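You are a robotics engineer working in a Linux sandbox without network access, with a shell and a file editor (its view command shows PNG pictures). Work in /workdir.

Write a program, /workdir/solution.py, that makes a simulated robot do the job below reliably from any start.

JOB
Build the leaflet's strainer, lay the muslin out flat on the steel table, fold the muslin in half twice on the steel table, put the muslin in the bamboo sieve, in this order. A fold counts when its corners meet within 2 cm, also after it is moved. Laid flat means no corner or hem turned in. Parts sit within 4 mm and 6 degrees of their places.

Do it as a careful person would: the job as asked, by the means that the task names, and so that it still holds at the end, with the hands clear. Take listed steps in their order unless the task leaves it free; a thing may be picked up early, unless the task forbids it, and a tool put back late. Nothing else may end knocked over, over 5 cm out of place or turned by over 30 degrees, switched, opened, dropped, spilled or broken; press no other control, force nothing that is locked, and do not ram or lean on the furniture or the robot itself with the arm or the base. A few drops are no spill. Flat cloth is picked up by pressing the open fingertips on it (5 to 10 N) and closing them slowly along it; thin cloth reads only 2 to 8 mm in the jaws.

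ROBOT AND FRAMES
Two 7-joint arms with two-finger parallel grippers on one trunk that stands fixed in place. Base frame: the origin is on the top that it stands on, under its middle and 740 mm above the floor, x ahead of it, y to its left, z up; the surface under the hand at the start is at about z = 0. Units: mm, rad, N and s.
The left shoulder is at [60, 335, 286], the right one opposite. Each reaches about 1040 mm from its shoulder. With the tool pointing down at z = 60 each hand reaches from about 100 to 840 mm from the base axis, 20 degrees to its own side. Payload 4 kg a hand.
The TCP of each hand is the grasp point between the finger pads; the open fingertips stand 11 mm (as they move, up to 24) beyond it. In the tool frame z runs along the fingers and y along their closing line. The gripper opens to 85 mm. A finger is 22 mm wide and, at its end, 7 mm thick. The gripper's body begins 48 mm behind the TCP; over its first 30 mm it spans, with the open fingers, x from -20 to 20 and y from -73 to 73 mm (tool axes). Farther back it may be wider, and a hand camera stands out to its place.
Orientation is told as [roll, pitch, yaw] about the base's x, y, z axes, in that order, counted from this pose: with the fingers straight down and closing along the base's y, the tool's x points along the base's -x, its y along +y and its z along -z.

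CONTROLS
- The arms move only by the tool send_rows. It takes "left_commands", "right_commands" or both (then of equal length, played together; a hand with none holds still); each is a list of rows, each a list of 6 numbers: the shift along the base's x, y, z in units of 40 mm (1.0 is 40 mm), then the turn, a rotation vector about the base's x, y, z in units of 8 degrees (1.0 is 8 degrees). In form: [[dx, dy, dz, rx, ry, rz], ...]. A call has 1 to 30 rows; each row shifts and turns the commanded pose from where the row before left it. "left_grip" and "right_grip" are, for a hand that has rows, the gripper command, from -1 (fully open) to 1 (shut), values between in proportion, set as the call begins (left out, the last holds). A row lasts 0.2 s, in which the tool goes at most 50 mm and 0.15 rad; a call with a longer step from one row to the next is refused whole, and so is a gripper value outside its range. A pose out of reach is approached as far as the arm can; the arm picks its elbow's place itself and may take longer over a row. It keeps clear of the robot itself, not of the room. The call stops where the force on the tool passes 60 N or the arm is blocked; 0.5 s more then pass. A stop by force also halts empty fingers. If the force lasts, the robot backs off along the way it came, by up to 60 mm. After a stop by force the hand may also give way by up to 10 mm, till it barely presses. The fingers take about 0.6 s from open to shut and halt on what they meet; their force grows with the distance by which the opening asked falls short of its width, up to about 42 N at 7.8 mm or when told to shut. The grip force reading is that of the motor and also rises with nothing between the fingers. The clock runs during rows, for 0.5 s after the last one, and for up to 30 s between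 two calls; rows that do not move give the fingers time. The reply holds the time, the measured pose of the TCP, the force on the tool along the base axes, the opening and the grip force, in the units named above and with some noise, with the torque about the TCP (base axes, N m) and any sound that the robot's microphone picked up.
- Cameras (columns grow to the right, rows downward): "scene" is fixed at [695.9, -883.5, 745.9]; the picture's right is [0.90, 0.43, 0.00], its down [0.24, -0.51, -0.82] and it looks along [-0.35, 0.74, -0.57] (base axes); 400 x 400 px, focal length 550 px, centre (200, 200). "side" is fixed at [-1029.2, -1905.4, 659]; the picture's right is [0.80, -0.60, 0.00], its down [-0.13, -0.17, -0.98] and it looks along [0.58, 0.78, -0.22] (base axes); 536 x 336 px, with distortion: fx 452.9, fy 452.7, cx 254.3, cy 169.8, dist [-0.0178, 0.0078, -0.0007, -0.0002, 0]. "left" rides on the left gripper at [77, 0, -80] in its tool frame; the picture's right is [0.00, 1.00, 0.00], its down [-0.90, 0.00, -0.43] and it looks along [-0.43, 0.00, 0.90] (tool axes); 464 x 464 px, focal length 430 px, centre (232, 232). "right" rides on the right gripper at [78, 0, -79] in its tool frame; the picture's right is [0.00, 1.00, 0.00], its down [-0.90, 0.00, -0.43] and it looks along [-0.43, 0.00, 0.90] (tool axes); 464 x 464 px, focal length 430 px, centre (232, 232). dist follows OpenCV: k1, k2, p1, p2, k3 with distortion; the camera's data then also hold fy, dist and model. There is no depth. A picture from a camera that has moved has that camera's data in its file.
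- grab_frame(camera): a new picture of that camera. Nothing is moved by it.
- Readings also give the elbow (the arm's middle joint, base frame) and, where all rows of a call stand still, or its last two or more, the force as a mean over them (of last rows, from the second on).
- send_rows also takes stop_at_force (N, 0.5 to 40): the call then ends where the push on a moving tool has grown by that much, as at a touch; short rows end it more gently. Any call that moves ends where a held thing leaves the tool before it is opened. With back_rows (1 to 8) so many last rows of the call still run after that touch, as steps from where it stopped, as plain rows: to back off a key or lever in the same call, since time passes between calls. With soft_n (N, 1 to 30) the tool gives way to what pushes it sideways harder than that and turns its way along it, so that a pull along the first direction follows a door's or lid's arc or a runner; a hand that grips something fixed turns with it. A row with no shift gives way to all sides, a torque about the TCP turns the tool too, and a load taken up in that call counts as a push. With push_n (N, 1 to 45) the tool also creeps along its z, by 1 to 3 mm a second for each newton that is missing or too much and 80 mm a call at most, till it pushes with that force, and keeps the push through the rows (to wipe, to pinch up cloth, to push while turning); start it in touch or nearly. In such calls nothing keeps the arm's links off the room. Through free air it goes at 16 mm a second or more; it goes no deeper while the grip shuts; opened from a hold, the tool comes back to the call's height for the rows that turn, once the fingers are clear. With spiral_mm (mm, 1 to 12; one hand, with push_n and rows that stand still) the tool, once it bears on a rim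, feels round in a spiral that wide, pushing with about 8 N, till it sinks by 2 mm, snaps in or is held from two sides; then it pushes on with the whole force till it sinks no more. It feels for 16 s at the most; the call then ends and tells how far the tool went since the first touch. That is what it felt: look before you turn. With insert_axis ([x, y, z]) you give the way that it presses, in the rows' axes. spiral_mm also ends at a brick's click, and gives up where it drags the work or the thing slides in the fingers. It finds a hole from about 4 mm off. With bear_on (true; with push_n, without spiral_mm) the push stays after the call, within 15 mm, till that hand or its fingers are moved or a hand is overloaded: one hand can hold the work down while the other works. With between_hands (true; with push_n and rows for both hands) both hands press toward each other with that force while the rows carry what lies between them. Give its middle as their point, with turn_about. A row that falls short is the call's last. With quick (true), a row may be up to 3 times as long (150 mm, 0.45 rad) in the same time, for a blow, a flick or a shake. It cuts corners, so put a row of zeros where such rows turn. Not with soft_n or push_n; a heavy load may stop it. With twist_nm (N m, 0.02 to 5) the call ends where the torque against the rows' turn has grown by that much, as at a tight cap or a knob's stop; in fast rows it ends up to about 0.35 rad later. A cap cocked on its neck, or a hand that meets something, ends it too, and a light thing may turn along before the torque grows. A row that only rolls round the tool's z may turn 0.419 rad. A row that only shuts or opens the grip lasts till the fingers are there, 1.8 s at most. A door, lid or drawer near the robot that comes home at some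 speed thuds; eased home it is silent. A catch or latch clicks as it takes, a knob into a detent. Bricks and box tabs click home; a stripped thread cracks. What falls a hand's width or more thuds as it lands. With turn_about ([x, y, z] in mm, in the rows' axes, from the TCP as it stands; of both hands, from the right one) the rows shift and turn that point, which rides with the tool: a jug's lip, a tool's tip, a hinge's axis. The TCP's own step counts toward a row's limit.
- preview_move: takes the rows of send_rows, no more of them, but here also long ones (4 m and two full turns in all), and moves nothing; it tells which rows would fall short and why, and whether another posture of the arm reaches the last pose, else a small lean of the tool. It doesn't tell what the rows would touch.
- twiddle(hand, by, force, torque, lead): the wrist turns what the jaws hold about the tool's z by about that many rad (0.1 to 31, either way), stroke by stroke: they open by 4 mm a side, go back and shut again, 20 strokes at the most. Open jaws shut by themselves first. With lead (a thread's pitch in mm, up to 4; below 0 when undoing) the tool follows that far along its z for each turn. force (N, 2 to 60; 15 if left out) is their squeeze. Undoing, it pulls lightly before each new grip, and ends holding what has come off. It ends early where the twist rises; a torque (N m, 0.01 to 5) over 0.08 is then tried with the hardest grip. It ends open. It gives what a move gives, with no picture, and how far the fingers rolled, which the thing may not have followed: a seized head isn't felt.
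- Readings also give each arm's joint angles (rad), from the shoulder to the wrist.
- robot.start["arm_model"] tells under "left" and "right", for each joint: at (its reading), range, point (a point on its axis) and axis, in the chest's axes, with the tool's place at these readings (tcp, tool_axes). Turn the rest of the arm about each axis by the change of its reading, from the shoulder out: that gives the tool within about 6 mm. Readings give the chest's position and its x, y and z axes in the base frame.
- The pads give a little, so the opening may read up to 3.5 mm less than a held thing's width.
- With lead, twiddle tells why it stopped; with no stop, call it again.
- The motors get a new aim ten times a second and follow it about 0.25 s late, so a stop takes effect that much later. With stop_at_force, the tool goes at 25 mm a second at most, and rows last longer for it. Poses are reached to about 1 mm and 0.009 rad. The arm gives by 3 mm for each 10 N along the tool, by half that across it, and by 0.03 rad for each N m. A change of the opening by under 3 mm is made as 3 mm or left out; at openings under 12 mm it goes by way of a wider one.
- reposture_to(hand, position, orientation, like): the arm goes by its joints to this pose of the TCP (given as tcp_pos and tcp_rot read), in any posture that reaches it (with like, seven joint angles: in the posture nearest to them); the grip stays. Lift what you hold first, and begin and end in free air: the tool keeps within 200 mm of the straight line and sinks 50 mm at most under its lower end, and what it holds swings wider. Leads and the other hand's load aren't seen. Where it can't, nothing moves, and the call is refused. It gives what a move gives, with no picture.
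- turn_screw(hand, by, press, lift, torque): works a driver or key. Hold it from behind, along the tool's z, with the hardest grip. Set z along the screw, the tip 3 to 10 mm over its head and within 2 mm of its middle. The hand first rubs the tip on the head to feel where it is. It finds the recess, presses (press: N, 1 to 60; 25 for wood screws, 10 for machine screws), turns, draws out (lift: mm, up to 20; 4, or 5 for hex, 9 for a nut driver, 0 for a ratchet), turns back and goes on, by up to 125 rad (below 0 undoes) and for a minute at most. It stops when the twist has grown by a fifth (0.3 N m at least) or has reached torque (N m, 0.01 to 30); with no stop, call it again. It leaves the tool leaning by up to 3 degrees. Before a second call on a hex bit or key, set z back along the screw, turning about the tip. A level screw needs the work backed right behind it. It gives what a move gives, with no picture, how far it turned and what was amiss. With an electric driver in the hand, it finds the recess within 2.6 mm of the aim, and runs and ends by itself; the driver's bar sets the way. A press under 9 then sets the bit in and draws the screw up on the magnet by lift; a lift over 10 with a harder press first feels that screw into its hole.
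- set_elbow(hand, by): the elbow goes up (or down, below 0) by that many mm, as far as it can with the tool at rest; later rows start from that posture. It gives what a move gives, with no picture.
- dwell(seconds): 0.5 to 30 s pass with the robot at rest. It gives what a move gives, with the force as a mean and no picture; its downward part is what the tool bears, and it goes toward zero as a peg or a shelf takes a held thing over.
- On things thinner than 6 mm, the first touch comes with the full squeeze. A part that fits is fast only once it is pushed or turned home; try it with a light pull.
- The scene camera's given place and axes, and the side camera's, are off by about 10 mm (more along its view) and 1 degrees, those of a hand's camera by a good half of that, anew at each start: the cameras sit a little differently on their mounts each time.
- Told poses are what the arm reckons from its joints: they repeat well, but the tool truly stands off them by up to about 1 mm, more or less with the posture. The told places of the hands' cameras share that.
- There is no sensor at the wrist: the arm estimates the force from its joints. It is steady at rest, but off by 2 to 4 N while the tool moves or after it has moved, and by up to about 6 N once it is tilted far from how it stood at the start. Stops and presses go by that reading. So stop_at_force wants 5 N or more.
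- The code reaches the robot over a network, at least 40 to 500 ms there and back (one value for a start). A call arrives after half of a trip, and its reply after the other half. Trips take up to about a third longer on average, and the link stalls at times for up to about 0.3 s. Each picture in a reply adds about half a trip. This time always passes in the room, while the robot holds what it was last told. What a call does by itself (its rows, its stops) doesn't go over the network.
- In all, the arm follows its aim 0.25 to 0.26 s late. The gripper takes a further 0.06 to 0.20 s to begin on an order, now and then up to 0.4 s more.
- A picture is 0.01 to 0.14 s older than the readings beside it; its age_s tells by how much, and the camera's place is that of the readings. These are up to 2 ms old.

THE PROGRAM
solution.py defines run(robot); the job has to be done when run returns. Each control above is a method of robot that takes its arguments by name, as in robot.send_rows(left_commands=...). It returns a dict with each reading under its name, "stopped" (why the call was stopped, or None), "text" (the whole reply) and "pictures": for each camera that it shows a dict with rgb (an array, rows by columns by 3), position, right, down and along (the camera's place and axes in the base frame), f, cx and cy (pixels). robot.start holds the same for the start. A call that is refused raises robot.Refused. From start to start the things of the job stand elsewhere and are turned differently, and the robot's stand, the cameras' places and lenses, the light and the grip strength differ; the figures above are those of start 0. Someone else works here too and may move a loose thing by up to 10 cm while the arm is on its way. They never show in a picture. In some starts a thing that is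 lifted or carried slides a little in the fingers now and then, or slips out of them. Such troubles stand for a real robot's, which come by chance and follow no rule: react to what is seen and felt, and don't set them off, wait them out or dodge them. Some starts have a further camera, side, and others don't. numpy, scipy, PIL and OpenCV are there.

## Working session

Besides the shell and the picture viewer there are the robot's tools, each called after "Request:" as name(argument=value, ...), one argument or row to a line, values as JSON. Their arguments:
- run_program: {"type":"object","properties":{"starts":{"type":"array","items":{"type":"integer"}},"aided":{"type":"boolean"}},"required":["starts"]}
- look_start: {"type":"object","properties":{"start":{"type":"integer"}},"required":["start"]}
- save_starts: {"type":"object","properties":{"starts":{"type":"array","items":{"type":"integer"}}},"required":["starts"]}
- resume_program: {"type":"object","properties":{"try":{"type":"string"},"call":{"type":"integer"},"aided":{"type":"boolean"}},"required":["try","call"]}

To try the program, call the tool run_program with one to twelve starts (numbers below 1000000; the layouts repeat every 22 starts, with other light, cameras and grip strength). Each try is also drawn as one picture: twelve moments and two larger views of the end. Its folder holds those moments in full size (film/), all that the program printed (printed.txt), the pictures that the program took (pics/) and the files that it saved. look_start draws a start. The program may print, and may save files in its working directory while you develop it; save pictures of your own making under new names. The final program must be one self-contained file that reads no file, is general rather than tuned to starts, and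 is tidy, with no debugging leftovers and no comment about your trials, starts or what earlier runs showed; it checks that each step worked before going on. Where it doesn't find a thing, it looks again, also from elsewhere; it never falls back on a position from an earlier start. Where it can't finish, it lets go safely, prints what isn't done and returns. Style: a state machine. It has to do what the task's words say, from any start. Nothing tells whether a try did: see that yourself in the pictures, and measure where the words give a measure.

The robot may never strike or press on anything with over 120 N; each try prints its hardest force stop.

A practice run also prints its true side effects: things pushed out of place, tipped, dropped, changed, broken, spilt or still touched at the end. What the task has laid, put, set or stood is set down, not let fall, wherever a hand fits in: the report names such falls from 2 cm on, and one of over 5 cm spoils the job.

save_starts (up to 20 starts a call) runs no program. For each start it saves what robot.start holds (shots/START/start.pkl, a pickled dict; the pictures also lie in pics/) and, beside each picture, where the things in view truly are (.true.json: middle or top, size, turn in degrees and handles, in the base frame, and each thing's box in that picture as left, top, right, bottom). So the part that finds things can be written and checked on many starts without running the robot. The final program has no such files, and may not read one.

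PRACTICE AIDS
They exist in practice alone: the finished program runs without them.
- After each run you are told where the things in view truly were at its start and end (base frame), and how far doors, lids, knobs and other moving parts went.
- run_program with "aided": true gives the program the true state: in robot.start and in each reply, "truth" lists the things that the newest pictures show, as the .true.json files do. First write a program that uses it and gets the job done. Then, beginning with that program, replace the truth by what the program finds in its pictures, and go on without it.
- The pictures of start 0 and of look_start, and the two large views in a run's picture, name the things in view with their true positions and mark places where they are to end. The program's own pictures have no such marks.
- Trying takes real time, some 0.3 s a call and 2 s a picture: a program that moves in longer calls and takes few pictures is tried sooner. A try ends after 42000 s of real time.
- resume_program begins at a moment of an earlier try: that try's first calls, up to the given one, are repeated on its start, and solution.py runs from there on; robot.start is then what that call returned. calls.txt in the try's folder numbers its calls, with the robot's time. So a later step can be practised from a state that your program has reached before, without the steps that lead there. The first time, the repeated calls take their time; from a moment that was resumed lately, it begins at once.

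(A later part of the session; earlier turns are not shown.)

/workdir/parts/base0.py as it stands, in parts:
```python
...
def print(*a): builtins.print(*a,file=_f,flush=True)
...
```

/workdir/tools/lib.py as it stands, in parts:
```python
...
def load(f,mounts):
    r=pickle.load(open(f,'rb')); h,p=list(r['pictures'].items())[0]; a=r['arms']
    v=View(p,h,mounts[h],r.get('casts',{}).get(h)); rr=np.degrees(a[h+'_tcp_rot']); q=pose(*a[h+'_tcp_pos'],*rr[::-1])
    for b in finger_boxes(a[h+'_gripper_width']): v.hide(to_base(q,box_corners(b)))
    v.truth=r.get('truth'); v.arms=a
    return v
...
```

```bash
cd /workdir; cat src/20_vision.py
```

```text
# ---------------------------------------------------------------- pictures

@dataclass(frozen=True)
class Grid:
    """A map of the table top: rows run along x, columns along y."""
    low: tuple
    high: tuple
    cell: float

    @cached_property
    def points(self):
        spans = [np.arange(a, b, self.cell) for a, b in zip(self.low, self.high)]
        return np.stack(np.meshgrid(*spans, indexing="ij"), axis=-1)

    def pixel(self, points):
        return ((np.asarray(points)[..., :2] - self.low) / self.cell)[..., ::-1]

    def place(self, pixels):
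        return np.asarray(pixels)[..., ::-1] * self.cell + self.low


ROOM = Grid((-100, -620), (800, 700), 3.0)


def sample(image, pixels):
    """The image's values at an array (n, m, 2) of pixels, and 0 outside it."""
    pixels = np.clip(pixels, -1e4, 1e4).astype(np.float32)
    return cv2.remap(image.astype(np.float32), pixels[..., 0], pixels[..., 1], cv2.INTER_LINEAR)


class View:
    """A hand camera's picture, with that camera's mounting error and, once known, its colour cast."""

    def __init__(self, picture, hand, mount, cast=None):
        self.hand, self.mount, self.known_cast = hand, mount, cast
        self.rgb = np.asarray(picture["rgb"], np.float32)
        self.told_place = np.array(picture["position"], float)
        self.told_axes = np.array([picture["right"], picture["down"], picture["along"]], float).T
        self.focal, self.centre = picture["f"], np.array([picture["cx"], picture["cy"]]) - 0.5
        self.clear = np.zeros(self.rgb.shape[:2], np.uint8)
        self.clear[2:-2, 2:-2] = 1

    def camera(self, mount=None):
        mount = self.mount if mount is None else mount
        return self.told_place + self.told_axes @ mount[:3], self.told_axes @ axes_of(mount)

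    def project(self, points, mount=None):
        place, axes = self.camera(mount)
        local = (np.asarray(points) - place) @ axes
        return self.centre + self.focal * local[..., :2] / np.maximum(local[..., 2:], 1.0)

    def rays(self, pixels):
        return unit(at_height((np.asarray(pixels) - self.centre) / self.focal, 1.0) @ self.camera()[1].T)

    def hide(self, points):
        """Leaves out what a solid with these corners covers."""
        place, axes = self.camera()
        ahead = points[(points - place) @ axes[:, 2] > 15]
        if len(ahead) > 2:
            cv2.fillConvexPoly(self.clear, cv2.convexHull(self.project(ahead).astype(np.int32)), 0)

    def without(self, things):
        """A copy of the view that leaves these things out."""
        view = copy.copy(self)
        view.clear = self.clear.copy()
        for thing in things:
            for solid in thing.solids():
                view.hide(solid)
        return view

    def from_above(self, image, grid, z):
        """The image laid on the plane at height z, and where on it the camera has a clear view."""
        pixels = self.project(at_height(grid.points, z))
        seen = sample(self.clear, pixels) > 0.99
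        return sample(image, pixels) * seen, seen

    @cached_property
    def cast(self):
        """The steel's colour in this picture."""
        logs = np.log(cv2.GaussianBlur(self.rgb, (0, 0), 1.0) + 1)
        red, yellow = logs[..., 0] - logs[..., 1], logs[..., 1] - logs[..., 2]
        grey = (self.clear > 0) & (logs[..., 1] > 4) & (self.rgb.max(axis=2) < 245)
        counts, reds, yellows = np.histogram2d(red[grey], yellow[grey], 50, [(-0.2, 0.14), (-0.26, 0.14)])
        i, j = np.unravel_index(cv2.GaussianBlur(counts, (0, 0), 2).argmax(), counts.shape)
        return np.exp([reds[i:i + 2].mean(), 0, -yellows[j:j + 2].mean()])

    @cached_property
    def balanced(self):
        """The picture, coloured so that the steel is grey."""
        return self.rgb / np.float32(self.cast if self.known_cast is None else self.known_cast)

    @cached_property
    def tint(self):
        """How much redder and how much yellower each pixel is than the steel."""
        r, g, b = cv2.split(np.log(cv2.GaussianBlur(self.balanced, (0, 0), 0.8) + 8))
        return r - g, g - b

    @cached_property
    def warmth(self):
        """Red against blue, little changed by shade."""
        r, _, b = cv2.split(cv2.GaussianBlur(self.balanced, (0, 0), 0.6))
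        return (r - b) / (r + b + 250)


def finger_boxes(opening):
    """The room that the two fingers take, in the hand's frame."""
    return [((-15, 15), ((opening / 2 - 3) * side, (opening / 2 + thickness) * side), (opening / 7 + low, 45))
            for side in (-1, 1) for thickness, low in ((20, -27), (45, 0))]


# ---------------------------------------------------------------- rigid parts

@dataclass(frozen=True)
class Shape:
    name: str
    boxes: tuple               # each as its spans along x, y and z
    period: float              # the turn after which it looks the same
    warm: int = 1              # 1 where it is redder than the steel, -1 where it is bluer
    coloured: Callable = None  # tells from a pixel's tint whether it may be of this part
    bevel: float = 0.0

    @cached_property
    def size(self):
        return np.ptp(np.vstack([box_corners(box) for box in self.boxes]), axis=0)


def batten(bar_y, bar_z, half_width, height, bevel=1.6):
    """A bar with a block at each end."""
    blocks = [(x, (-half_width, half_width), (0.5, height)) for x in ((121, 133.5), (-133.5, -121))]
    return Shape("batten", (((-121, 121), bar_y, bar_z), *blocks), 180, 1,
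                 lambda red, yellow: (red > 0.2) & (yellow < red + 0.06), bevel)


PAN = Shape("pan", (((-120, 120), (-95, 95), (0, 75)),), 180, -1,
            lambda red, yellow: red + yellow < -0.35)
SIEVE = Shape("sieve", (((-108, 108), (-108, 108), (0, 42)),), 90, 1,
              lambda red, yellow: (red > 0.08) & (red < 0.4) & (yellow > 0.27) & (yellow > red))
BATTEN = batten((-7.5, 7.5), (0.5, 17), 11.5, 25)
BATTEN_ON_ITS_SIDE = batten((-12.5, 4.5), (4, 19), 12.5, 23)  # with its underside towards -y
BATTEN_OVERTURNED = batten((-7.5, 7.5), (8, 25), 11.5, 25)
BATTEN_ASLANT = batten((-10, 10), (2, 22), 14, 26, 9)          # half rolled over in a notch
LEAFLET = Shape("leaflet", (((0, 8), (-210, 210), (0, 297)), ((0, 165), (-160, 160), (90, 200))), 360)
LEAFLET_LEAN, LEAFLET_DEPTH = 26, 200

ON_A_TOP = pose(300, 300, 0.01, 60, 0.01, 0.01)     # how far a fit may change each part of a pose
ANYHOW = pose(30, 30, 10, 15, 5, 0.01)
MOUNT_PLAY = pose(6, 6, 8, 0.7, 0.7, 0.7)
AIM_PLAY = pose(0.01, 0.01, 0.01, 0.01, 0.2, 0.2)


@dataclass(eq=False)
class Thing:
    shape: Shape
    pose: np.ndarray
    play: np.ndarray = field(default_factory=ON_A_TOP.copy)
    seen: float = 0.0   # how much of its outline was in view: 1 is once round
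    match: float = 0.0  # the share of that which lay on an edge in the picture

    @property
    def found(self):
        return self.seen > 0.45 and self.match > 0.52

    def solids(self, margin=0.0):
        return [to_base(self.pose, box_corners(np.array(box) + [-margin, margin])) for box in self.shape.boxes]


def outline_points(thing, view):
    """Points of the thing's silhouette in its own frame, and their outward normals in the picture."""
    cuts = np.multiply.outer(1 - np.eye(3), [1, -1]) * thing.shape.bevel
    corners = [np.unique(np.vstack([box_corners(box + cut) for cut in cuts]), axis=0) for box in thing.shape.boxes]
    pixels = [view.project(to_base(thing.pose, c)).astype(np.float32) for c in corners]
    hulls = [cv2.convexHull(p, returnPoints=False)[:, 0] for p in pixels]
    points, normals = [], []
    for k, hull in enumerate(hulls):
        others = [pixels[j][hulls[j]] for j in range(len(hulls)) if j != k]
        for a, b in zip(hull, np.roll(hull, -1)):
            edge = corners[k][b] - corners[k][a]
            count = int(min(length(edge) / 3, length(pixels[k][b] - pixels[k][a]) / 2.5))
            along = corners[k][a] + np.outer((np.arange(count) + 1) / (count + 1), edge)
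            normal = -across(unit(pixels[k][b] - pixels[k][a]))
            for point, pixel in zip(along, view.project(to_base(thing.pose, along))):
                if all(cv2.pointPolygonTest(other, tuple(pixel), True) < -2 for other in others):
                    points.append(point)
                    normals.append(normal)
    return np.reshape(points, (-1, 3)), np.reshape(normals, (-1, 2))


def find_edges(thing, view, reach):
    """Pairs the silhouette's points with the colour edges found within `reach` pixels of them."""
    points, normals = outline_points(thing, view)
    if not len(points):
        return points, normals, normals, 0.0, 0.0
    steps = np.arange(-reach - 1, reach + 1.01, 0.25)
    places = to_base(thing.pose, points)
    pixels = view.project(places)
    strides = normals * np.maximum(1, 330 / length(places - view.told_place))[:, None]
    lines = pixels[:, None] + steps[:, None] * strides[:, None]
    visible = sample(view.clear, lines).min(axis=1) > 0.99
    profile = sample(view.warmth, lines) * thing.shape.warm
    drop = profile[:, :-8] - profile[:, 8:]
    peak = (drop * (1 - 0.4 * np.abs(steps[4:-4]) / reach)).argmax(axis=1)
    height = drop[np.arange(len(drop)), peak]
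    near = np.abs(np.arange(drop.shape[1]) - peak[:, None]) <= 8
    weights = np.maximum(drop - 0.5 * height[:, None], 0) * near + 1e-12
    offsets = weights @ steps[4:-4] / weights.sum(axis=1)
    good = visible & (height > 0.014)
    found = pixels + offsets[:, None] * strides
    return points[good], normals[good], found[good], visible.mean(), (good & (np.abs(offsets) < 1.6)).mean()


def fit(things, views, reaches=(14, 7, 4, 3), mount_play=None):
    """Moves the things, and the cameras' mounts if they have play, till the outlines fit the pictures."""
    mounts = {id(view.mount): view.mount for view in views if mount_play is not None}
    unknowns = [thing.pose for thing in things] + list(mounts.values())
    first = np.array(unknowns)
    play = np.array([thing.play for thing in things] + [mount_play for _ in mounts])

    def misfit(change, edges, reach):
        values = first + change.reshape(-1, 6) * play
        mount_of = dict(zip(mounts, values[len(things):]))
        errors = np.concatenate([
            ((view.project(to_base(values[k], points), mount_of.get(id(view.mount))) - found) * normals).sum(axis=1)
            for k, view, (points, normals, found, _, _) in edges])
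        return np.concatenate([errors / (1 + (4 * errors / reach) ** 2) ** 0.35, 2 * change])

    for reach in reaches:
        edges = [(k, view, find_edges(thing, view, reach)) for k, thing in enumerate(things) for view in views]
        change = least_squares(misfit, ((unknowns - first) / play).ravel(), args=(edges, reach),
                               x_scale="jac", max_nfev=12).x
        for unknown, value in zip(unknowns, first + change.reshape(-1, 6) * play):
            unknown[:] = value
    for thing in things:
        seen, hit = np.sum([find_edges(thing, view, 3)[3:] for view in views], axis=0)
        thing.seen, thing.match = seen, hit / (seen + 1e-9)


def candidates(shape, views, z=0.0, count=3):
    """The likeliest places, by colour and size, of a part that stands at height z."""
    votes, seen = np.zeros((2,) + ROOM.points.shape[:2], np.float32)
    for view in views:
        colour, clear = view.from_above(shape.coloured(*view.tint), ROOM, z + shape.boxes[0][2][1])
        votes += (2 * colour - 1) * clear
        seen += clear
    votes /= np.maximum(seen, 1)
    half = np.array([shape.size[0], np.ptp(shape.boxes[0][1])]) / 2
    offsets = Grid((-180, -180), (181, 181), ROOM.cell).points
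    yaws, scores = np.arange(0, shape.period, 3.0), []
    for yaw in yaws:
        beyond = (np.abs(offsets @ axes_of(pose(yaw=yaw))[:2, :2]) - half).max(axis=-1)
        inside, rim = (beyond < 0) & (beyond > -30), (beyond > 5) & (beyond < 20)
        scores.append(cv2.filter2D(votes, -1, (inside / inside.sum() - rim / rim.sum()) / 2,
                                   borderType=cv2.BORDER_CONSTANT))
    best, turn, things = np.max(scores, axis=0), np.argmax(scores, axis=0), []
    while len(things) < count and best.max() > 0.35:
        cell = np.unravel_index(best.argmax(), best.shape)
        things.append(Thing(shape, pose(*ROOM.points[cell], z, yaws[turn[cell]])))
        local = to_local(things[-1].pose, at_height(ROOM.points, z))[..., :2]
        best[(np.abs(local) < half * [1.5, 1] + 14).all(axis=-1)] = 0
    return things


def find(shape, views, z=0.0, play=ON_A_TOP):
    """All parts of this shape that the views show standing at height z."""
    things = []
    for thing in candidates(shape, views, z):
        thing.play = play
        fit([thing], views)
        if thing.found and all(length((thing.pose - other.pose)[:2]) > 15 for other in things):
            things.append(thing)
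    return things


# ---------------------------------------------------------------- the room

def pale(red, yellow):
    return (np.abs(red) < 0.12) & (np.abs(yellow) < 0.22)


# Rows across the leaflet's lower drawings: how far up its face, from where to where, and the colour.
LEAFLET_PRINT = (
    (10, -200, 200, pale), (22, -148, -52, SIEVE.coloured), (25, 110, 200, pale), (44, 85, 148, PAN.coloured),
    (70, -205, -162, pale), (70, -148, -52, SIEVE.coloured), (70, -40, 30, pale), (70, 70, 135, SIEVE.coloured),
    (90, 42, 162, SIEVE.coloured), (90, 170, 205, pale), (114, -148, -52, SIEVE.coloured),
    (114, 65, 130, SIEVE.coloured), (134, 10, 200, pale))


def mapped(views, coloured, z=0.0):
    """For each place at height z, the share of the views of it that show this colour."""
    maps = [view.from_above(coloured(*view.tint), ROOM, z) for view in views]
    return sum(colour for colour, _ in maps) / np.maximum(sum(np.float32(seen) for _, seen in maps), 1)


def find_leaflet(views):
    """The leaflet, by its drawings."""
    maps = [mapped(views, coloured, up * np.cos(np.radians(LEAFLET_LEAN))) for up, _, _, coloured in LEAFLET_PRINT]
    offsets = Grid((-240, -240), (241, 241), ROOM.cell)
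    best, leaflet = 0.7 * len(maps), None
    for yaw in np.arange(-30, 30.1, 1.5):
        face, score = pose(yaw=yaw, pitch=LEAFLET_LEAN), 0.0
        for colour, (up, start, end, _) in zip(maps, LEAFLET_PRINT):
            a, b = np.round(offsets.pixel(to_base(face, [[0, start, up], [0, end, up]]))).astype(int)
            row = cv2.line(np.zeros(offsets.points.shape[:2], np.float32), a, b, 1.0)
            score = score + cv2.filter2D(colour, -1, row / row.sum(), borderType=cv2.BORDER_CONSTANT)
        score = cv2.GaussianBlur(score, (0, 0), 1)
        if score.max() > best:
            face[:2] = ROOM.points[np.unravel_index(score.argmax(), score.shape)]
            best, leaflet = score.max(), Thing(LEAFLET, face)
    return leaflet


def find_table(views, leaflet):
    """The steel top's far edge (x), and its right and its left edge (y). It mirrors the wall, but reaches past the leaflet."""
    for view in views:
        view.hide(leaflet.solids(8)[0])
    steel = mapped(views, lambda red, yellow: (np.abs(red) < 0.07) & (np.abs(yellow) < 0.24)) > 0.4
    steel = cv2.morphologyEx(steel.astype(np.uint8), cv2.MORPH_OPEN, np.ones((6, 6), np.uint8))
    xs, ys = ROOM.points[steel.sum(axis=1) > 25, 0, 0], ROOM.points[0, steel.sum(axis=0) > 70, 1]
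    return (max(*xs, leaflet.pose[0] + LEAFLET_DEPTH), ys.min(), ys.max()) if len(xs) and len(ys) else None
```

```bash
cd /workdir; cat src/50_strainer.py; cat tools/mk.sh tmp/r_full.py tmp/r.py tools/st.py tools/fs.py
```

```text
# ---------------------------------------------------------------- the strainer

# Where the leaflet puts the parts, in the pan's frame.
SEATS = {BATTEN: (pose(0, -55, 66), pose(0, 55, 66)), SIEVE: (pose(0, 0, 83),)}
GRIPPED_WIDTH = {"batten": (12, 22), "sieve": (4.5, 11)}
BATTEN_LIES = ((BATTEN, 0), (BATTEN_OVERTURNED, 0), (BATTEN_ON_ITS_SIDE, 0), (BATTEN_ON_ITS_SIDE, 180), (BATTEN_ASLANT, 0))
PART_OPENING = 32
TOPPLING_LEAN = 46
# Views of the table (x, y, yaw, tilt), for the left and the right camera together.
LOOKOUTS = (((510, 290, 150, 0), (400, -280, 240, 10)), ((240, 270, 150, 25), (330, -20, 270, 10)))
MORE_LOOKOUTS = (((560, 200, 210, 0), (200, -250, 210, 30)), ((220, 60, 180, 25), (530, -400, 180, 0)))


def lookout(x, y, yaw, tilt):
    return eye_pose((x, y, 0), 540, yaw, tilt)


def holds_of(shape):
    """The ways to grip a part, as the hand's pose in its frame."""
    for flip, pitch in itertools.product((0, 180), (0, 10, -10, 20, -20, 28, -28)):
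        tips = 24 * np.cos(np.radians(pitch)) + 11 * abs(np.sin(np.radians(pitch)))
        if shape is BATTEN:
            yield from (pose(x, 0, tips + 3, flip, pitch) for x in (0, 20, -20, 40, -40, 70, -70))
        else:
            yield from (pose(*103.5 * direction(wall), tips + 11, wall + 90 + flip, pitch) for wall in range(0, 360, 90))


def balls_of(thing, holder):
    """Balls along a part's lower edges, in the frame of the hand that holds it."""
    x, y, _ = thing.shape.size / 2 - 8
    points = [(a, b, 12) for a in np.linspace(-x, x, 7) for b in np.linspace(-y, y, int(y / 30) + 2)]
    return np.column_stack([to_local(holder, to_base(thing.pose, points)), np.full(len(points), 12)])


class Strainer:
    """Finds the pan, the battens and the sieve, and puts them together."""

    def __init__(self, arms, room):
        self.arms, self.room = arms, room
        self.pan = self.leaflet = None
        self.parts = {BATTEN: [], SIEVE: []}

    def sweep(self, lookouts):
        return [view for pair in lookouts
                for view in self.arms.look_from({hand: lookout(*where) for hand, where in zip(HANDS, pair)})]

    def survey(self):
        """Learns how the cameras sit, from the pan and the sieve, and where the leaflet and the table's edges are."""
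        arms = self.arms
        for hand, where in zip(HANDS, LOOKOUTS[0]):
            arms.mounts[hand][:] = 0
            arms.reposture(hand, lookout(*where))
        views = self.sweep(LOOKOUTS)
        marks = candidates(SIEVE, views, count=1) + candidates(PAN, views, count=1)
        if len(marks) < 2:
            raise Setback("the pan or the sieve is not in view")
        for turn, distance in ((-80, 340), (0, 440), (80, 340)):
            views += arms.look_from({
                hand: arms.viewpoint(hand, at_height(mark.pose, mark.shape.size[2]), distance,
                                     180 + SIDE[hand] * turn + np.arange(-30, 31, 15), (0, 12, 25, 35))
                for hand, mark in zip(HANDS, marks)})
        fit(marks, views, (26, 20, 14, 7, 4, 3), MOUNT_PLAY)
        if min(mark.match for mark in marks) < 0.7:
            raise Setback("the pictures of the pan and the sieve do not agree")
        self.pan = marks[1]
        arms.casts = {hand: np.median([view.cast for view in views if view.hand == hand], axis=0) for hand in HANDS}
        self.leaflet = find_leaflet(views) or find_leaflet(views + self.sweep(MORE_LOOKOUTS))
        if self.leaflet is None:
            raise Setback("the leaflet is not in view")
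        table = find_table(views, self.leaflet)
        if table is None:
            raise Setback("the steel table is not in view")
        self.room.wall, self.room.right_edge, self.room.left_edge = table
        self.room.things = [self.leaflet, self.pan]

    def inspect_pan(self):
        """Measures the pan and whatever lies on it."""
        self.arms.park("left")
        top = at_height(self.pan.pose, 75)
        views = [self.arms.look_at("right", top - [0, 45, 0], 370, [270], [tilt]) for tilt in (0, 52)]
        for view in views:
            view.mount = view.mount.copy()
        for shape in (SIEVE, BATTEN):
            found = find(shape, views, SEATS[shape][0][2], ANYHOW)
            self.parts[shape] = [part for part in found if part.pose[2] > 40 and length(part.pose[:2] - top[:2]) < 110]
            if self.parts[SIEVE]:
                break
        pan, uppermost = Thing(PAN, self.pan.pose.copy()), self.parts[SIEVE] or self.parts[BATTEN]
        fit([pan], [view.without(uppermost) for view in views], (9, 5, 3), AIM_PLAY)
        for part in uppermost:
            fit([part], views, (6, 4, 3))
        note('panfit', pan.pose, pan.seen, pan.match)
        if pan.match < 0.55 or length(pan.pose - self.pan.pose) > 12:
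            self.pan = (candidates(PAN, self.sweep(LOOKOUTS), count=1) or [self.pan])[0]
            raise Setback("the pan is not where it was")
        self.pan = pan
        self.update_room()

    def find_loose_parts(self):
        """Looks over the table for the parts that are not on the pan."""
        views, loose = [], {}
        for lookouts in (LOOKOUTS, MORE_LOOKOUTS):
            for view in self.sweep(lookouts):
                for solid in (self.leaflet.solids(8)[0], self.pan.solids(18)[0]):
                    view.hide(solid)
                views.append(view)
            loose = {shape: find(shape, views)[:len(seats) - len(self.parts[shape])] for shape, seats in SEATS.items()}
            if all(len(self.parts[shape] + loose[shape]) == len(seats) for shape, seats in SEATS.items()):
                break
        for shape in SEATS:
            self.parts[shape] += loose[shape]
        self.update_room()

    def update_room(self):
        self.room.things = [self.leaflet, self.pan] + self.parts[BATTEN] + self.parts[SIEVE]

    def sits(self, part, seat):
        off = part.pose - placed(self.pan.pose, seat)
        return length(off[:2]) < 3 and abs(off[2]) < 3.5 and abs(wrap(off[3], part.shape.period)) < 3

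    def free_seats(self, shape):
        return [seat for seat in SEATS[shape] if not any(self.sits(part, seat) for part in self.parts[shape])]

    def plan(self, part, seat, hands=HANDS):
        """The easiest way to bring the part to its seat: the cost, the hand, its hold and the seat, turned to suit."""
        def cost(hand, p, ignore):
            tight = max(0, 8 - self.room.clearance(hand_balls(p, PART_OPENING), ignore))
            return max(strain(hand, p), strain(hand, p + pose(z=max(40, 140 - p[2])))) ** 3 + tight / 8

        plans = []
        for hand, hold in itertools.product(hands, holds_of(part.shape)):
            pick = unwound(hand, placed(part.pose, hold))
            awkward = cost(hand, pick, [part]) + abs(hold[4]) / 200 + abs(hold[0]) / 150 * (part.shape is BATTEN)
            for turned in (seat - pose(yaw=hold[3]), seat - pose(yaw=hold[3] + 180)):
                put = unwound(hand, placed(placed(self.pan.pose, turned), hold))
                plans.append((awkward + cost(hand, put, [part, self.pan] + self.parts[BATTEN]) + abs(put[3] - pick[3]) / 900,
                              hand, hold, turned))
        return min(plans, key=lambda plan: plan[0])

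    def add(self, shape):
        """Puts one more part of this shape in its place."""
        self.find_loose_parts()
        seats = self.free_seats(shape)
        parts = [part for part in self.parts[shape] if not any(self.sits(part, seat) for seat in SEATS[shape])]
        if not parts:
            raise Setback(f"no loose {shape.name} is in view")
        pairings = [[(part, self.plan(part, seat)) for part, seat in zip(parts, order)] for order in itertools.permutations(seats)]
        pairing = min(pairings, key=lambda pairs: sum(plan[0] for _, plan in pairs))
        part, (_, hand, hold, seat) = min(pairing, key=lambda pair: pair[0].pose[0] - 10 * pair[0].pose[2])
        self.arms.park(OTHER[hand])
        self.examine(hand, part)
        if part.shape is not shape:
            return self.tip_over(part)
        if shape is BATTEN and self.room.clearance(hand_balls(placed(part.pose, hold), PART_OPENING), [part, self.pan]) < 1:
            return self.drag_clear(hand, part)
        grasp = self.pick(hand, part, hold)
        try:
            self.seat(hand, part, grasp, seat)
        except Slipped:
            raise
        except Setback:
            self.put_back(hand, part, grasp)
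            raise

    def examine(self, hand, part):
        """Measures a part from close by and, for a batten, tells from aside which way up it lies."""
        lies = BATTEN_LIES if part.shape is BATTEN else [(part.shape, 0)]
        guesses, matches = [Thing(shape, part.pose + pose(yaw=turn)) for shape, turn in lies], 0
        views = [self.arms.look_at(hand, part.pose[:3], 330, part.pose[YAW] + np.array([60, 90, 120, 240, 270, 300]), tilts)
                 for tilts in [(45, 35)] * (part.shape is BATTEN) + [(0, 12, 25)]]
        for chosen in (views[:1], views[-1:], views, views[-1:]):
            for guess in guesses:
                fit([guess], chosen)
            matches += len(chosen) * np.array([guess.match for guess in guesses])
        note('examine', matches * 100, true('batten'))
        best = guesses[matches.argmax()]
        part.shape, part.pose = best.shape, best.pose
        if best.match < 0.5:
            raise Setback(f"the {part.shape.name} is not where it was")

    def drag_clear(self, hand, batten):
        """Slides a batten away from what lies too close beside it for the fingers."""
        side = max((1, -1), key=lambda side: self.room.distances(to_base(batten.pose, [[0, 30 * side, 12]]), [batten])[0])
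        presses = [unwound(hand, holding(placed(placed(batten.pose, pose(z=17, roll=-15 * side)), pose(yaw=flip))))
                   for flip in (0, 180)]
        press = min(presses, key=lambda p: strain(hand, p))
        self.arms.drag(hand, [press, press + pose(*30 * side * across(direction(batten.pose[YAW])))], 0)

    def plan_tipping(self, batten):
        """The easiest way to stand a batten on its edge in a free place: the hand, its hold and its leaning pose."""
        room, (_, bar, (_, top)) = self.room, batten.shape.boxes[0]
        edge, footprint = pose(0, -batten.shape.size[1] / 2), between(np.array([-150, -12, 12]), [135, -12, 12], 19)
        places = Grid((room.wall - 380, room.left_edge - 310), (room.wall - 50, room.left_edge - 50), 40).points
        plans = []
        for place, yaw in itertools.product(places.reshape(-1, 2), range(0, 360, 30)):
            points = to_base(pose(*place, 0, yaw), footprint)
            if min(room.distances(points, [batten]).min(), room.left_edge - points[:, 1].max()) > 40:
                for hand, flip in itertools.product(HANDS, (0, 180)):
                    hold = pose(0, np.mean(bar), top + 15, flip)
                    grasp = unwound(hand, placed(batten.pose, hold))
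                    leaning = unwound(hand, placed(pose(*place, 0, yaw, 0, TOPPLING_LEAN), seen_from(edge, hold)))
                    cost = awkwardness(room, {hand: leaning}, [batten]) + strain(hand, grasp) ** 4
                    plans.append((cost + length(leaning - grasp) / 900, hand, hold, leaning))
        if not plans:
            raise Setback("there is no room for setting a batten upright")
        note('tip over', min(plans, key=lambda plan: plan[0]))
        return min(plans, key=lambda plan: plan[0])[1:]

    def tip_over(self, batten):
        """Gives a batten a quarter turn towards upright: leans it past its balance and lets it topple."""
        arms, (hand, hold, leaning) = self.arms, self.plan_tipping(batten)
        arms.park(OTHER[hand])
        grasp = self.pick(hand, batten, hold)
        self.carry(hand, batten, grasp, leaning + pose(z=110))
        arms.move({hand: leaning + pose(z=12)}, step=25)
        arms.move({hand: leaning}, step=3, stop_at_force=8)
        arms.grip([hand], arms.opening(hand) + 7, rest=1)
        arms.move({hand: [placed(arms.pose(hand), pose(z=back)) for back in (5, 10, 15, 20)]})
        arms.shift([hand], (0, 0, 100), step=25)

    def pick(self, hand, part, hold):
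        arms = self.arms
        grasp = unwound(hand, placed(part.pose, hold))
        arms.travel({hand: grasp + pose(z=75)}, PART_OPENING)
        close_up = Thing(part.shape, part.pose.copy(), pose(4, 4, 0.01, 2, 0.01, 0.01))
        fit([close_up], [arms.look(hand)], (6, 4, 3))
        note('close up', close_up.seen, close_up.match)
        if close_up.match < 0.4 or length(close_up.pose - part.pose) > 10:
            raise Setback(f"the {part.shape.name} is not where it was")
        arms.move({hand: grasp + pose(z=40)}, rest=0)
        if arms.move({hand: grasp}, step=5, stop_at_force=12):
            raise Setback(f"the fingers met something above the {part.shape.name}")
        arms.grip([hand], 0, rest=1)
        self.check_grip(hand, part)
        return grasp

    def check_grip(self, hand, part):
        low, high = GRIPPED_WIDTH[part.shape.name]
        if not low < self.arms.opening(hand) < high:
            raise Slipped(f"the {part.shape.name} is not between the fingers")

    def carry(self, hand, part, grasp, goal):
        arms = self.arms
        up = arms.pose(hand)
        up[2] = max(goal[2], up[2] + 30)
        arms.move({hand: up}, step=35)
        arms.move(arms.route({hand: goal}, load=balls_of(part, grasp), ignore=[part]), step=35, rest=2)
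        self.check_grip(hand, part)
        arms.check_arrival({hand: goal})

    def measure_held(self, hand, part, grasp):
        """Looks with the other camera where the held part and the pan under it are."""
        arms, watcher = self.arms, OTHER[hand]
        expected = placed(arms.pose(hand), seen_from(grasp, part.pose))
        view = arms.look_at(watcher, at_height(expected, 110), 420, [180 + 90 * SIDE[watcher]], [45])
        arms.park(watcher)
        along = direction(arms.pose(hand)[3])
        slides = [(other.pose - expected)[:2] @ along for other in candidates(part.shape, [view], expected[2])]
        play = pose(*(0.1 + 20 * np.abs(along)), 3, 0.05, 5, 5 if part.shape is SIEVE else 0.01)
        guesses = [Thing(part.shape, expected + pose(*slide * along), play)
                   for slide in [0] + slides if abs(slide) < 110]
        for guess in guesses:
            fit([guess], [view], (16, 10, 5, 3))
        held = max(guesses, key=lambda guess: guess.match)
        for solid in held.solids():
            view.hide(solid)
        pan = Thing(PAN, self.pan.pose.copy(), pose(3, 4, 0.01, 0.05, 0.01, 0.01))
        fit([pan], [view], (6, 4, 3))
        pan.pose[1:] = self.pan.pose[1:]
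        note('held', [(g.pose, round(g.match, 2)) for g in guesses], 'expected', expected, 'pan', pan.pose[:2], pan.match, true('sieve'))
        if pan.match < 0.35 or held.match < 0.45:
            raise Setback(f"the pan or the held {part.shape.name} is not where it was")
        return held, pan

    def seat(self, hand, part, grasp, seat):
        """Lowers the part into its seat, and feels for the notches if it stops short of them."""
        arms = self.arms
        hover = placed(placed(self.pan.pose, seat), seen_from(part.pose, grasp)) + pose(z=50)
        self.carry(hand, part, grasp, unwound(hand, hover))
        held, pan = self.measure_held(hand, part, grasp)
        goal = placed(placed(pan.pose, seat), seen_from(held.pose, arms.pose(hand)))
        goal[3] = arms.pose(hand)[3] + wrap(goal[3] - arms.pose(hand)[3])
        for above in (22, 14):
            arms.move({hand: goal + pose(z=above)}, step=15)
        arms.check_arrival({hand: goal + pose(z=above)})
        touched = arms.move({hand: goal - pose(z=2)}, step=3, stop_at_force=8)
        note('touched', hand, goal, touched, arms.pose(hand) - goal, arms.force(hand), true('sieve'))
        if part.shape is BATTEN and arms.pose(hand)[2] > goal[2] + 3:
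            arms.shift([hand], (0, 0, 0), push_n=8, spiral_mm=4, insert_axis=[0, 0, -1])
            note('spiral', arms.pose(hand) - goal, true('sieve'))
        self.let_go(hand)

    def put_back(self, hand, part, grasp):
        self.arms.park(OTHER[hand])
        self.carry(hand, part, grasp, grasp + pose(z=110))
        self.arms.move({hand: grasp + pose(z=20)})
        self.arms.move({hand: grasp}, step=4, stop_at_force=9)
        self.let_go(hand)

    def let_go(self, hand):
        self.arms.grip([hand], PART_OPENING, rest=1)
        self.arms.shift([hand], (0, 0, 70), step=25)
#!/bin/bash
cd /workdir; cat src/[1-7]*.py src/shim.py "$@" > solution.py; python3 -c "import solution"
def run(robot):
  try:
    k=int(np.sum(robot.start['pictures']['scene']['rgb'][::50,::50]))
    var=dict(lay=['edge','quick'][k%2]); V.update(var); note('VAR',var)
    job=Job(Spy(robot)); a,f,n=job.states[State.ASSESS]
    def assess():
        s=a(); M=job.muslin
        return State.DONE if time.time()-_T0>(2300 if M.folds==0 else 3300) else s
    job.states[State.ASSESS]=(assess,f,24); job.run()
  except Exception as e: note(traceback.format_exc()); print('EXC',e)
def run(robot):
  try:
    job=restore(Spy(robot)); M=job.muslin; arms=M.arms; S=job.strainer.parts[SIEVE][0].pose; note(arms.pose('left'),S)
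    P=lambda dx,dy,z,t:{'left':holding(pose(S[0]+25+dx,S[1]+49-dy,S[2]+4+z,180,0,t))}
    top=P(0,170,193,50)
    for name,path in (('plain',((0,198,125,50),(0,118,80,48),(0,45,44,44),(0,0,22,40))),
        ('diag',((-55,198,193,50),(-55,198,125,50),(-25,118,80,48),(10,45,44,44),(0,0,22,40))),
        ('low',((0,200,193,50),(0,200,60,60),(0,150,52,60),(0,45,40,50),(0,0,22,40))),
        ('inside',((-45,125,193,35),(-45,125,150,35),(-10,60,80,35),(10,25,44,38),(0,0,22,40)))):
        c=[P(*q) for q in path]; note([round(strain('left',q['left']),1) for q in c])
        M.follow(c[:-2],17); snap(arms,name,['left']); M.follow(c[-2:],15); snap(arms,name,['left'])
        M.follow([P(0,45,130,45),P(0,90,200,45),top],22); snap(arms,'up',['left'])
  except Exception as e: note(traceback.format_exc()); print('EXC',e)
# writes tmp/st.py: restore(robot) for the given run dirs (picked by the true leaflet + mounts are per start, so key on joint/time)
import sys,pickle,numpy as np,re
out={}
for d in sys.argv[1:]:
    d,call=d.split(':')
    st=pickle.load(open(f'runs/{d}/state.pk','rb'))
    t=float([l for l in open(f'runs/{d}/calls.txt') if l.startswith(call+' ')][0].split()[1])
    cv=lambda v:{k:cv(x) for k,x in v.items()} if isinstance(v,dict) else np.array(v).tolist()
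    out[t]=cv(st)
open('tmp/st.py','w').write(f'STATES={out!r}\n'+'''
def restore(robot):
    st=STATES[min(STATES,key=lambda t:abs(t-robot.r.start.get('t',robot.start['t']-1)))]
    pickle.dump(st,open('state.pk','wb'))
    job=Job(robot); room,arms,S=job.room,job.arms,job.strainer; room.wall,room.right_edge,room.left_edge=st['table']
    room.things=[Thing(s,np.array(st[s.name])) for s in (LEAFLET,PAN,SIEVE)]
    arms.mounts={h:np.array(m) for h,m in st['mounts'].items()}; arms.casts={h:np.array(m) for h,m in st.get('casts',{}).items()}
    arms.last_yaw={h:unwound(h,arms.pose(h))[3] for h in HANDS}
    S.leaflet,S.pan=room.things[:2]; S.parts[SIEVE]=room.things[2:]; job.muslin=Muslin(arms,room)
    job.states[State.SURVEY]=(lambda:State.ASSESS,None,1)
    return job
''')
# fold summary of a run: fs.py RUN [snap letters]
import sys,glob,re,json,numpy as np
AB=dict(LAY_OUT='LAY',SMOOTH='sm',SHIFT='SH',FOLD='F',TURN='tu',STOW='ST')
def corners(b):
    m=re.search(r'\[\[[-\d, \[\]]*?\]\]',b); return np.array(json.loads(m[0])) if m else None
def gaps(C,folds):
    D=np.linalg.norm(C[:,None]-C,axis=2); P=np.linalg.norm((C[:,None]-C)[...,:2],axis=2)
    if folds==2: return f'<{P.max():.0f}/{D.max():.0f}>'
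    pr=min((((0,1),(2,3)),((0,3),(1,2))),key=lambda pr:sum(D[p] for p in pr))
    return '<'+','.join(f'{P[p]:.0f}/{D[p]:.0f}' for p in pr)+'>'
for d in sorted(glob.glob(f'/workdir/runs/{sys.argv[1]}*')):
    L=open(d+'/log.txt').read().split('\n'); s='== '+d[-11:]; folds=0; last=''
    for l in L:
        n=l[1:].split(' ')[0]; b=re.sub(r'\s+',' ',l.split('] ',1)[-1])
        if b.startswith('VAR'): s+=' '+re.sub("[{}':, ]",'',b[4:])
        elif b.startswith('BUILT'): s+=' r'+re.search(r' r(\d+)',l)[1]
        elif b.startswith('STATE') and b[6:] in AB:
            if b[6:] in ('FOLD','FOLD_AGAIN','STOW'): print(s); s='  '
            s+=f' {AB[b[6:]]}'+(f'@{n}' if b[6:] not in ('SMOOTH','TURN') else ''); folds*=b[6:]!='LAY_OUT'
        elif b.startswith('STATE') and b[6:] not in ('SURVEY','INSPECT','ADD_BATTEN','ADD_SIEVE','ASSESS','VERIFY'): s+=f' {b[6:]}@{n}'
        elif b.startswith('FOLD'): folds=int(b[5])+1; s+=f'#{folds}'
        elif b.startswith('WIPE'): s+=b[5]
        elif b.startswith('GRASP'): s+=('T' if b[6]=='4' else 'H')+('f' if 'True' in b else '')+('q' if 'quick' in b else '')
        elif b.startswith('pinched') and folds: s+=' g'+b[9:b.index(']')].replace(' ','')
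        elif b.startswith('UNREA'): s+='X'
        elif b.startswith('stroke'): s+='.'
        elif b.startswith('snap') and len(sys.argv)>2 and b[5] in sys.argv[2] and folds==2 and corners(b) is not None: s+=f'\n      {n}{b[5]} '+str(corners(b).tolist()).replace(' ','')
        elif b.startswith('LOOK'):
            C=corners(b); s+=f' {b.split()[2][1:]}'+(gaps(C,folds) if folds and C is not None else '')
        elif b.startswith('END'): s+=' END'+(gaps(corners(b),2) if corners(b) is not None else '')
        elif b.startswith('SETBACK'):
            s+=' !'+(b[-22:] if b!=last else ''); last=b
        elif 'Error' in b: s+=' '+b
    print(s+' r'+re.search(r' r(\d+)',L[-2])[1])
```

```bash
cd /workdir; cat tools/lk.py; python3 tools/lk.py 079 | cut -c1-330; python3 - <<'E'
import pickle,glob
for f in sorted(glob.glob('runs/079_start147/p*.pkl'))[-40::13]:
    r=pickle.load(open(f,'rb'))
    print(f,[t for t in r.get('truth',[]) if t['name']=='muslin'])
E
```

```text
# lk.py RUN: index and measures of each look with cover > .84
import sys,glob,re
for d in sorted(glob.glob(f'/workdir/runs/{sys.argv[1]}*')):
    j=0; s=d[-3:]; st=''
    for l in open(d+'/log.txt'):
        b=l.split('] ',1)[-1]
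        if b.startswith('STATE') and 'ASSESS' not in b: st=b[6:8]
        if b.startswith('LOOK'):
            c=float(b.split()[2]); S,D=[[round(float(x)) for x in g.split()] for g in re.findall(r'\[([^\]]*)\]',b)[:2]]
            if c>.84: s+=f' |{j}{st} -{315-min(S)} '+','.join(map(str,D))
            j+=1
    print(s)
142 |3LA -26 5,24,1,3 |4SM -9 0,24,1,1 |5SM -9 1,23,1,2 |6LA -9 4,1,24,9 |7SM -9 2,1,14,9 |8SM -15 6,2,19,5 |9LA -17 11,2,2,1 |10SM -14 11,2,1,0
143 |3LA -19 0,8,7,6 |4SM -25 9,10,6,3 |5SM -24 10,10,7,2 |6LA -25 6,13,21,6 |7SM -17 1,18,7,1 |8SM -21 2,10,8,1 |9LA -13 13,13,8,4 |10SM -17 8,9,4,10
144 |2LA -28 4,3,5,1 |3SM -26 1,2,2,1 |4SM -21 3,0,1,2 |5LA -15 4,1,2,2
145 |3LA -54 25,1,5,14 |4SM -43 22,10,1,17 |5SM -38 26,7,2,11 |6SM -28 26,6,7,11 |7SM -31 23,3,8,10 |8LA -16 22,6,36,1 |9SM -15 1,7,8,3
146 |2LA -28 6,8,5,11 |3SM -13 7,1,4,3
147 |3LA -19 4,11,14,2 |4SM -20 4,11,4,3 |5SM -17 4,11,4,2
148 |2LA -20 4,8,10,4 |3SM -11 1,2,8,4
149 |2LA -20 1,10,10,3 |3SM -17 6,10,11,2 |4SM -19 2,10,11,1
150 |3LA -14 25,5,4,3 |4SM -12 4,6,5,26 |5SM -12 25,5,6,5 |6LA -18 35,4,5,2 |7SM -20 2,23,6,5 |8SM -19 2,16,5,5 |9SM -19 4,8,6,7
151 |2LA -30 1,6,7,1 |3SM -17 4,8,2,1 |4SM -21 2,2,3,1 |5LA -23 3,15,4,6 |6SM -24 4,4,4,7 |7SM -24 3,3,4,7 |8LA -15 7,2,5,2
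152 |3SM -61 1,2,3,4 |4SM -63 0,4,3,5 |7LA -24 18,8,5,3 |8SM -14 9,2,1,3 |9SH -20 11,5,3,2 |10SM -21 10,5,1,4
153 |2LA -7 4,9,10,16 |3SM -9 3,9,4,5
runs/079_start147/p090.pkl [{'name': 'muslin', 'centre': [382.0, -80.0, 14.0], 'corners': [[268.0, -40.0, 9.0], [300.0, -175.0, 1.0], [494.0, -104.0, 1.0], [461.0, -7.0, 1.0]], 'top_z': 59.0, 'own_corners': [[494.0, -104.0, 1.0], [461.0, -7.0, 1.0], [313.0, -92.0, 1.0], [300.0, -175.0, 1.0]], 'lies_open': 0.26}]
runs/079_start147/p162.pkl [{'name': 'muslin', 'centre': [330.0, 134.0, 2.0], 'corners': [[114.0, 132.0, 3.0], [330.0, -78.0, 1.0], [536.0, 129.0, 12.0], [337.0, 341.0, 9.0]], 'top_z': 16.0, 'own_corners': [[337.0, 341.0, 9.0], [536.0, 129.0, 12.0], [330.0, -78.0, 1.0], [114.0, 132.0, 3.0]], 'lies_open': 0.92}]
runs/079_start147/p226.pkl [{'name': 'muslin', 'centre': [361.0, 208.0, 2.0], 'corners': [[272.0, 361.0, 5.0], [289.0, 49.0, 6.0], [442.0, 55.0, 1.0], [427.0, 366.0, 1.0]], 'top_z': 12.0, 'own_corners': [[442.0, 55.0, 1.0], [439.0, 67.0, 1.0], [427.0, 366.0, 1.0], [426.0, 365.0, 8.0]], 'lies_open': 0.49}]
runs/079_start147/p278.pkl [{'name': 'muslin', 'centre': [351.0, -398.0, 94.0], 'corners': [[268.0, -331.0, 88.0], [275.0, -471.0, 100.0], [431.0, -468.0, 101.0], [417.0, -316.0, 95.0]], 'top_z': 116.0, 'own_corners': [[419.0, -319.0, 91.0], [416.0, -320.0, 91.0], [417.0, -316.0, 95.0], [419.0, -320.0, 101.0]], 'lies_open': 0.24}]
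```

```bash
cd /workdir; python3 tools/fs.py 079 | cut -c1-260
```

```text
== 79_start142 layquick r297 .22 LAY@121Tq .7 LAY@139Hq .68 LAY@157Tq .92 sm.... .96 sm. .95 LAY@207Hfq .95 sm.. .96 sm. .93 LAY@249Hfq .94 sm.. .94
   F@279#1 g2.0,3.9 .49<14/21,10/10> tu .48<14/21,10/10>
   F@306#2 g4.5,8.1 .26<22/23> r2362
== 79_start143 layedge r295 .23 LAY@116T .62 LAY@131H .83 LAY@146H .94 sm.. .93 sm.. .93 LAY@191Hf .92 sm.... .93 sm... .93 LAY@254Hf .93 sm..X. .94 r2361
== 79_start144 layedge !s now the measured one r343 .25 LAY@141T .68 LAY@157Hq .91 sm.... .94 sm.. .94 LAY@213Hf .92
   F@227#1 g1.9,3.7 .52<21/21,21/26> tu .51<19/19,22/27>
   F@254#2 g8.7,4.3 .26<23/23> LAY@273T .58 LAY@287H .58 r2321
== 79_start145 layquick r277 .21 LAY@117Tq .58 LAY@133Hq .78 LAY@150Hq .86 sm....... .88 sm...... .92 sm.... .92 sm... .92 LAY@284Hfq .92 sm..... .95 r2470
== 79_start146 layquick r304 .22 LAY@117Tq .62 LAY@135Hq .91 sm.... .95
   F@174#1 g1.4,2.2 .48<9/12,7/7> tu .48<9/12,7/8>
   F@201#2 g8.3,3.6 .26<26/27> LAY@220Tq .29 LAY@236Tq .41 LAY@252Tq .27 LAY@271Tq .45 r2442
== 79_start147 layquick r327 .25 LAY@118Tq !ot between the fingers .28 LAY@131Tq .57 LAY@147Hq .92 sm.... .93 sm.. .93
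   F@199#1 g1.9,1.6 .47<12/12,2/7> tu .48<12/12,1/7>
   F@226#2 g3.5,3.2 .24<5/9>
   ST@245 g2.9 END<4/10> r2353
== 79_start148 layedge r269 .21 LAY@117T .64 LAY@133H .93 sm.. .96
   F@161#1 g1.9,3.5 .49<11/11,8/9> tu .48<11/11,7/8>
   F@189#2 g3.2,5.1 .24<14/16>
   ST@208 g2.9 END<11/14> r1822
== 79_start149 layquick r286 .23 LAY@119Tq .79 LAY@135Hq .94 sm.. .94 sm.. .94
   F@177#1 g2.0,5.5 .49<6/9,12/13> tu .49<6/9,11/12>
   F@204#2 g8.7,3.5 .25<19/22>
   ST@223 g2.9 END<21/24> r1819
== 79_start150 layedge r294 .21 LAY@119Tq !ell short of its place .25 LAY@140T .66 LAY@155H .94 sm.. .95 sm. .95 LAY@192Hf .94 sm.... .95 sm... .95 sm.... .94
   F@282#1 g1.5,2.0 .5<11/12,28/28> tu .49<12/12,27/28>
   F@309#2 g4.0,3.5 .26<46/47> r2609
== 79_start151 layedge r289 .26 LAY@121T .81 LAY@137H .92 sm.. .94 sm.. .93 LAY@189Hf .93 sm.... .94 sm.. .94 LAY@246Hf .95
   F@262#1 g1.9,1.9 .49<11/11,5/6> tu .49<11/11,5/5>
   F@289#2 g3.7,3.7 .25<12/12>
   ST@308 g9.6 END<82/82> r2563
== 79_start152 layquick r310 .23 LAY@125Tq .56 LAY@142Hq .84 sm.... .86 sm.... .87 LAY@220Hfq .71 LAY@238Hq .69 LAY@255Hq .91 sm..... .93
   F@303#1 !middle is out of reach SH@303 .93<298/299,297/297> smX. .93<300/300,297/297> r2338
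== 79_start153 layedge r302 .24 LAY@118T .78 LAY@134Hq .96 sm.. .95
   F@164#1 g6.4,2.0 .48<8/12,14/14> tu .49<8/12,14/15>
   F@191#2 g6.0,3.2 .24<15/29>
   ST@210 g2.8 END<15/29> r1765
```

```bash
cd /workdir; cat tools/fd.py; python3 tools/fd.py 079 | cut -c1-220 | head -80
```

```text
# fd.py RUN: true corners through the folds
import sys,glob,re,json
for d in sorted(glob.glob(f'/workdir/runs/{sys.argv[1]}*')):
    last=None; on=0; s=''; j=-1
    for l in open(d+'/log.txt'):
        n=l[1:].split(' ')[0]; b=l.split('] ',1)[-1]; m=re.search(r'\[\[[-\d, \[\]]*?\]\]',b)
        c=m and m[0].replace(' ','').replace('],[',' ')[2:-2]
        if b.startswith('LOOK'):
            j+=1; S=[round(float(x)) for x in re.findall(r'\[([^\]]*)\]',b)[0].split()]; last=f'L{j} {c} '+str(S).replace(' ','')
            if on: print(s+' > '+last); on=0
        elif b.startswith('FOLD'): on=1; s=f'{d[-3:]} F{int(b[5])+1} {last}'
        elif b.startswith('snap h') and on: s+=f' h{n} {c}'
142 F1 L10 261,404,15 538,258,9 376,-4,2 126,146,1 [310,301,312,301] h289 544,513,42 552,482,34 247,483,34 251,483,53 > L11 552,392,17 539,396,1 246,400,3 245,390,2 [307,156,316,155]
142 F2 L12 435,108,17 439,121,1 439,410,4 429,411,2 [306,154,312,155] h317 481,458,62 489,485,58 469,488,46 458,487,53 > L13 489,382,1 489,384,4 477,388,8 467,386,6 [156,158,168,157]
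144 F1 L5 198,103,16 498,79,15 519,384,14 208,399,1 [302,300,304,303] h237 250,466,37 551,459,35 558,498,51 246,489,52 > L6 245,406,1 554,408,1 556,387,17 244,385,2 [312,164,314,164]
144 F2 L7 438,412,1 449,106,1 427,103,17 419,413,2 [310,162,315,161] h265 525,497,53 520,502,49 499,478,51 509,515,61 > L8 530,382,8 527,383,10 508,382,1 507,382,11 [165,156,169,155]
146 F1 L3 313,367,7 583,225,1 449,-45,1 174,93,4 [303,308,302,309] h184 243,489,50 548,499,44 556,487,36 250,471,41 > L4 236,384,8 545,399,3 552,400,5 243,390,1 [306,159,319,149]
146 F2 L5 422,419,8 439,113,3 441,106,5 428,412,1 [316,151,311,158] h212 504,515,56 507,494,47 493,491,30 508,507,51 > L6 511,382,15 517,385,5 501,403,2 517,382,5 [170,160,156,155]
147 F1 L5 336,356,2 535,130,9 327,-78,1 114,145,1 [298,307,316,298] h209 556,451,40 541,434,44 245,451,36 245,460,41 > L6 557,347,1 545,345,1 244,350,1 245,348,8 [311,147,318,145]
147 F2 L7 442,55,1 439,67,1 427,366,1 426,365,8 [313,151,312,154] h237 470,448,45 468,457,53 465,466,45 469,475,58 > L8 474,334,5 469,333,4 470,337,7 471,334,13 [156,153,158,153]
148 F1 L3 457,87,3 145,84,1 146,399,1 452,387,1 [304,309,312,310] h171 594,492,35 285,499,39 280,504,45 583,497,44 > L4 595,396,4 283,392,10 277,387,6 584,393,5 [310,156,320,156]
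148 F2 L5 441,102,4 432,410,10 428,416,6 438,113,5 [315,157,307,154] h200 500,494,38 504,512,46 508,512,49 501,494,56 > L6 504,392,3 509,389,14 509,388,15 512,381,1 [156,157,156,149]
149 F1 L4 282,364,10 552,225,1 425,-47,1 148,90,1 [314,305,306,296] h187 247,516,44 545,491,53 561,475,40 254,472,38 > L5 250,393,14 554,389,2 564,395,7 252,399,7 [309,156,319,157]
149 F2 L6 433,408,14 431,108,2 438,99,7 439,407,7 [311,157,313,156] h215 513,515,62 506,489,56 500,486,36 514,499,54 > L7 516,376,17 517,379,7 510,393,4 521,377,11 [165,159,157,155]
150 F1 L9 481,337,1 172,336,6 173,28,10 482,36,13 [307,314,306,296] h292 554,442,44 247,454,55 254,445,24 558,421,46 > L10 555,346,3 245,330,7 252,357,3 566,344,6 [309,155,324,157]
150 F2 L11 439,61,3 409,368,7 436,363,2 438,49,6 [320,159,313,151] h320 518,457,57 479,471,49 501,474,40 499,471,41 > L12 525,324,3 482,341,10 505,347,9 515,345,6 [151,163,188,149]
151 F1 L8 507,86,6 201,83,1 187,392,3 500,390,1 [313,300,311,308] h272 558,502,34 247,506,39 236,506,44 548,503,45 > L9 558,402,7 243,401,1 238,399,3 550,395,6 [314,153,320,158]
151 F2 L10 441,101,7 432,415,1 430,420,2 434,109,6 [318,154,315,153] h300 498,485,35 506,508,45 509,511,47 494,483,47 > L11 511,395,4 516,388,6 517,388,9 515,384,1 [158,157,156,154]
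152 F1 L8 458,175,5 238,385,10 25,156,2 241,-42,8 [303,301,312,301] > L9 457,97,1 246,308,10 31,77,7 252,-122,7 [305,295,312,310]
153 F1 L3 134,143,17 274,404,4 539,249,1 388,-12,1 [309,306,310,307] h174 260,510,47 556,510,43 557,502,53 259,483,40 > L4 258,388,20 557,391,4 565,380,9 260,396,11 [312,151,316,157]
153 F2 L5 430,402,20 435,106,4 424,97,9 438,400,11 [309,154,319,161] h202 460,515,57 478,493,56 471,484,47 461,507,52 > L6 464,373,26 467,377,2 457,386,1 466,377,18 [161,150,160,148]
```

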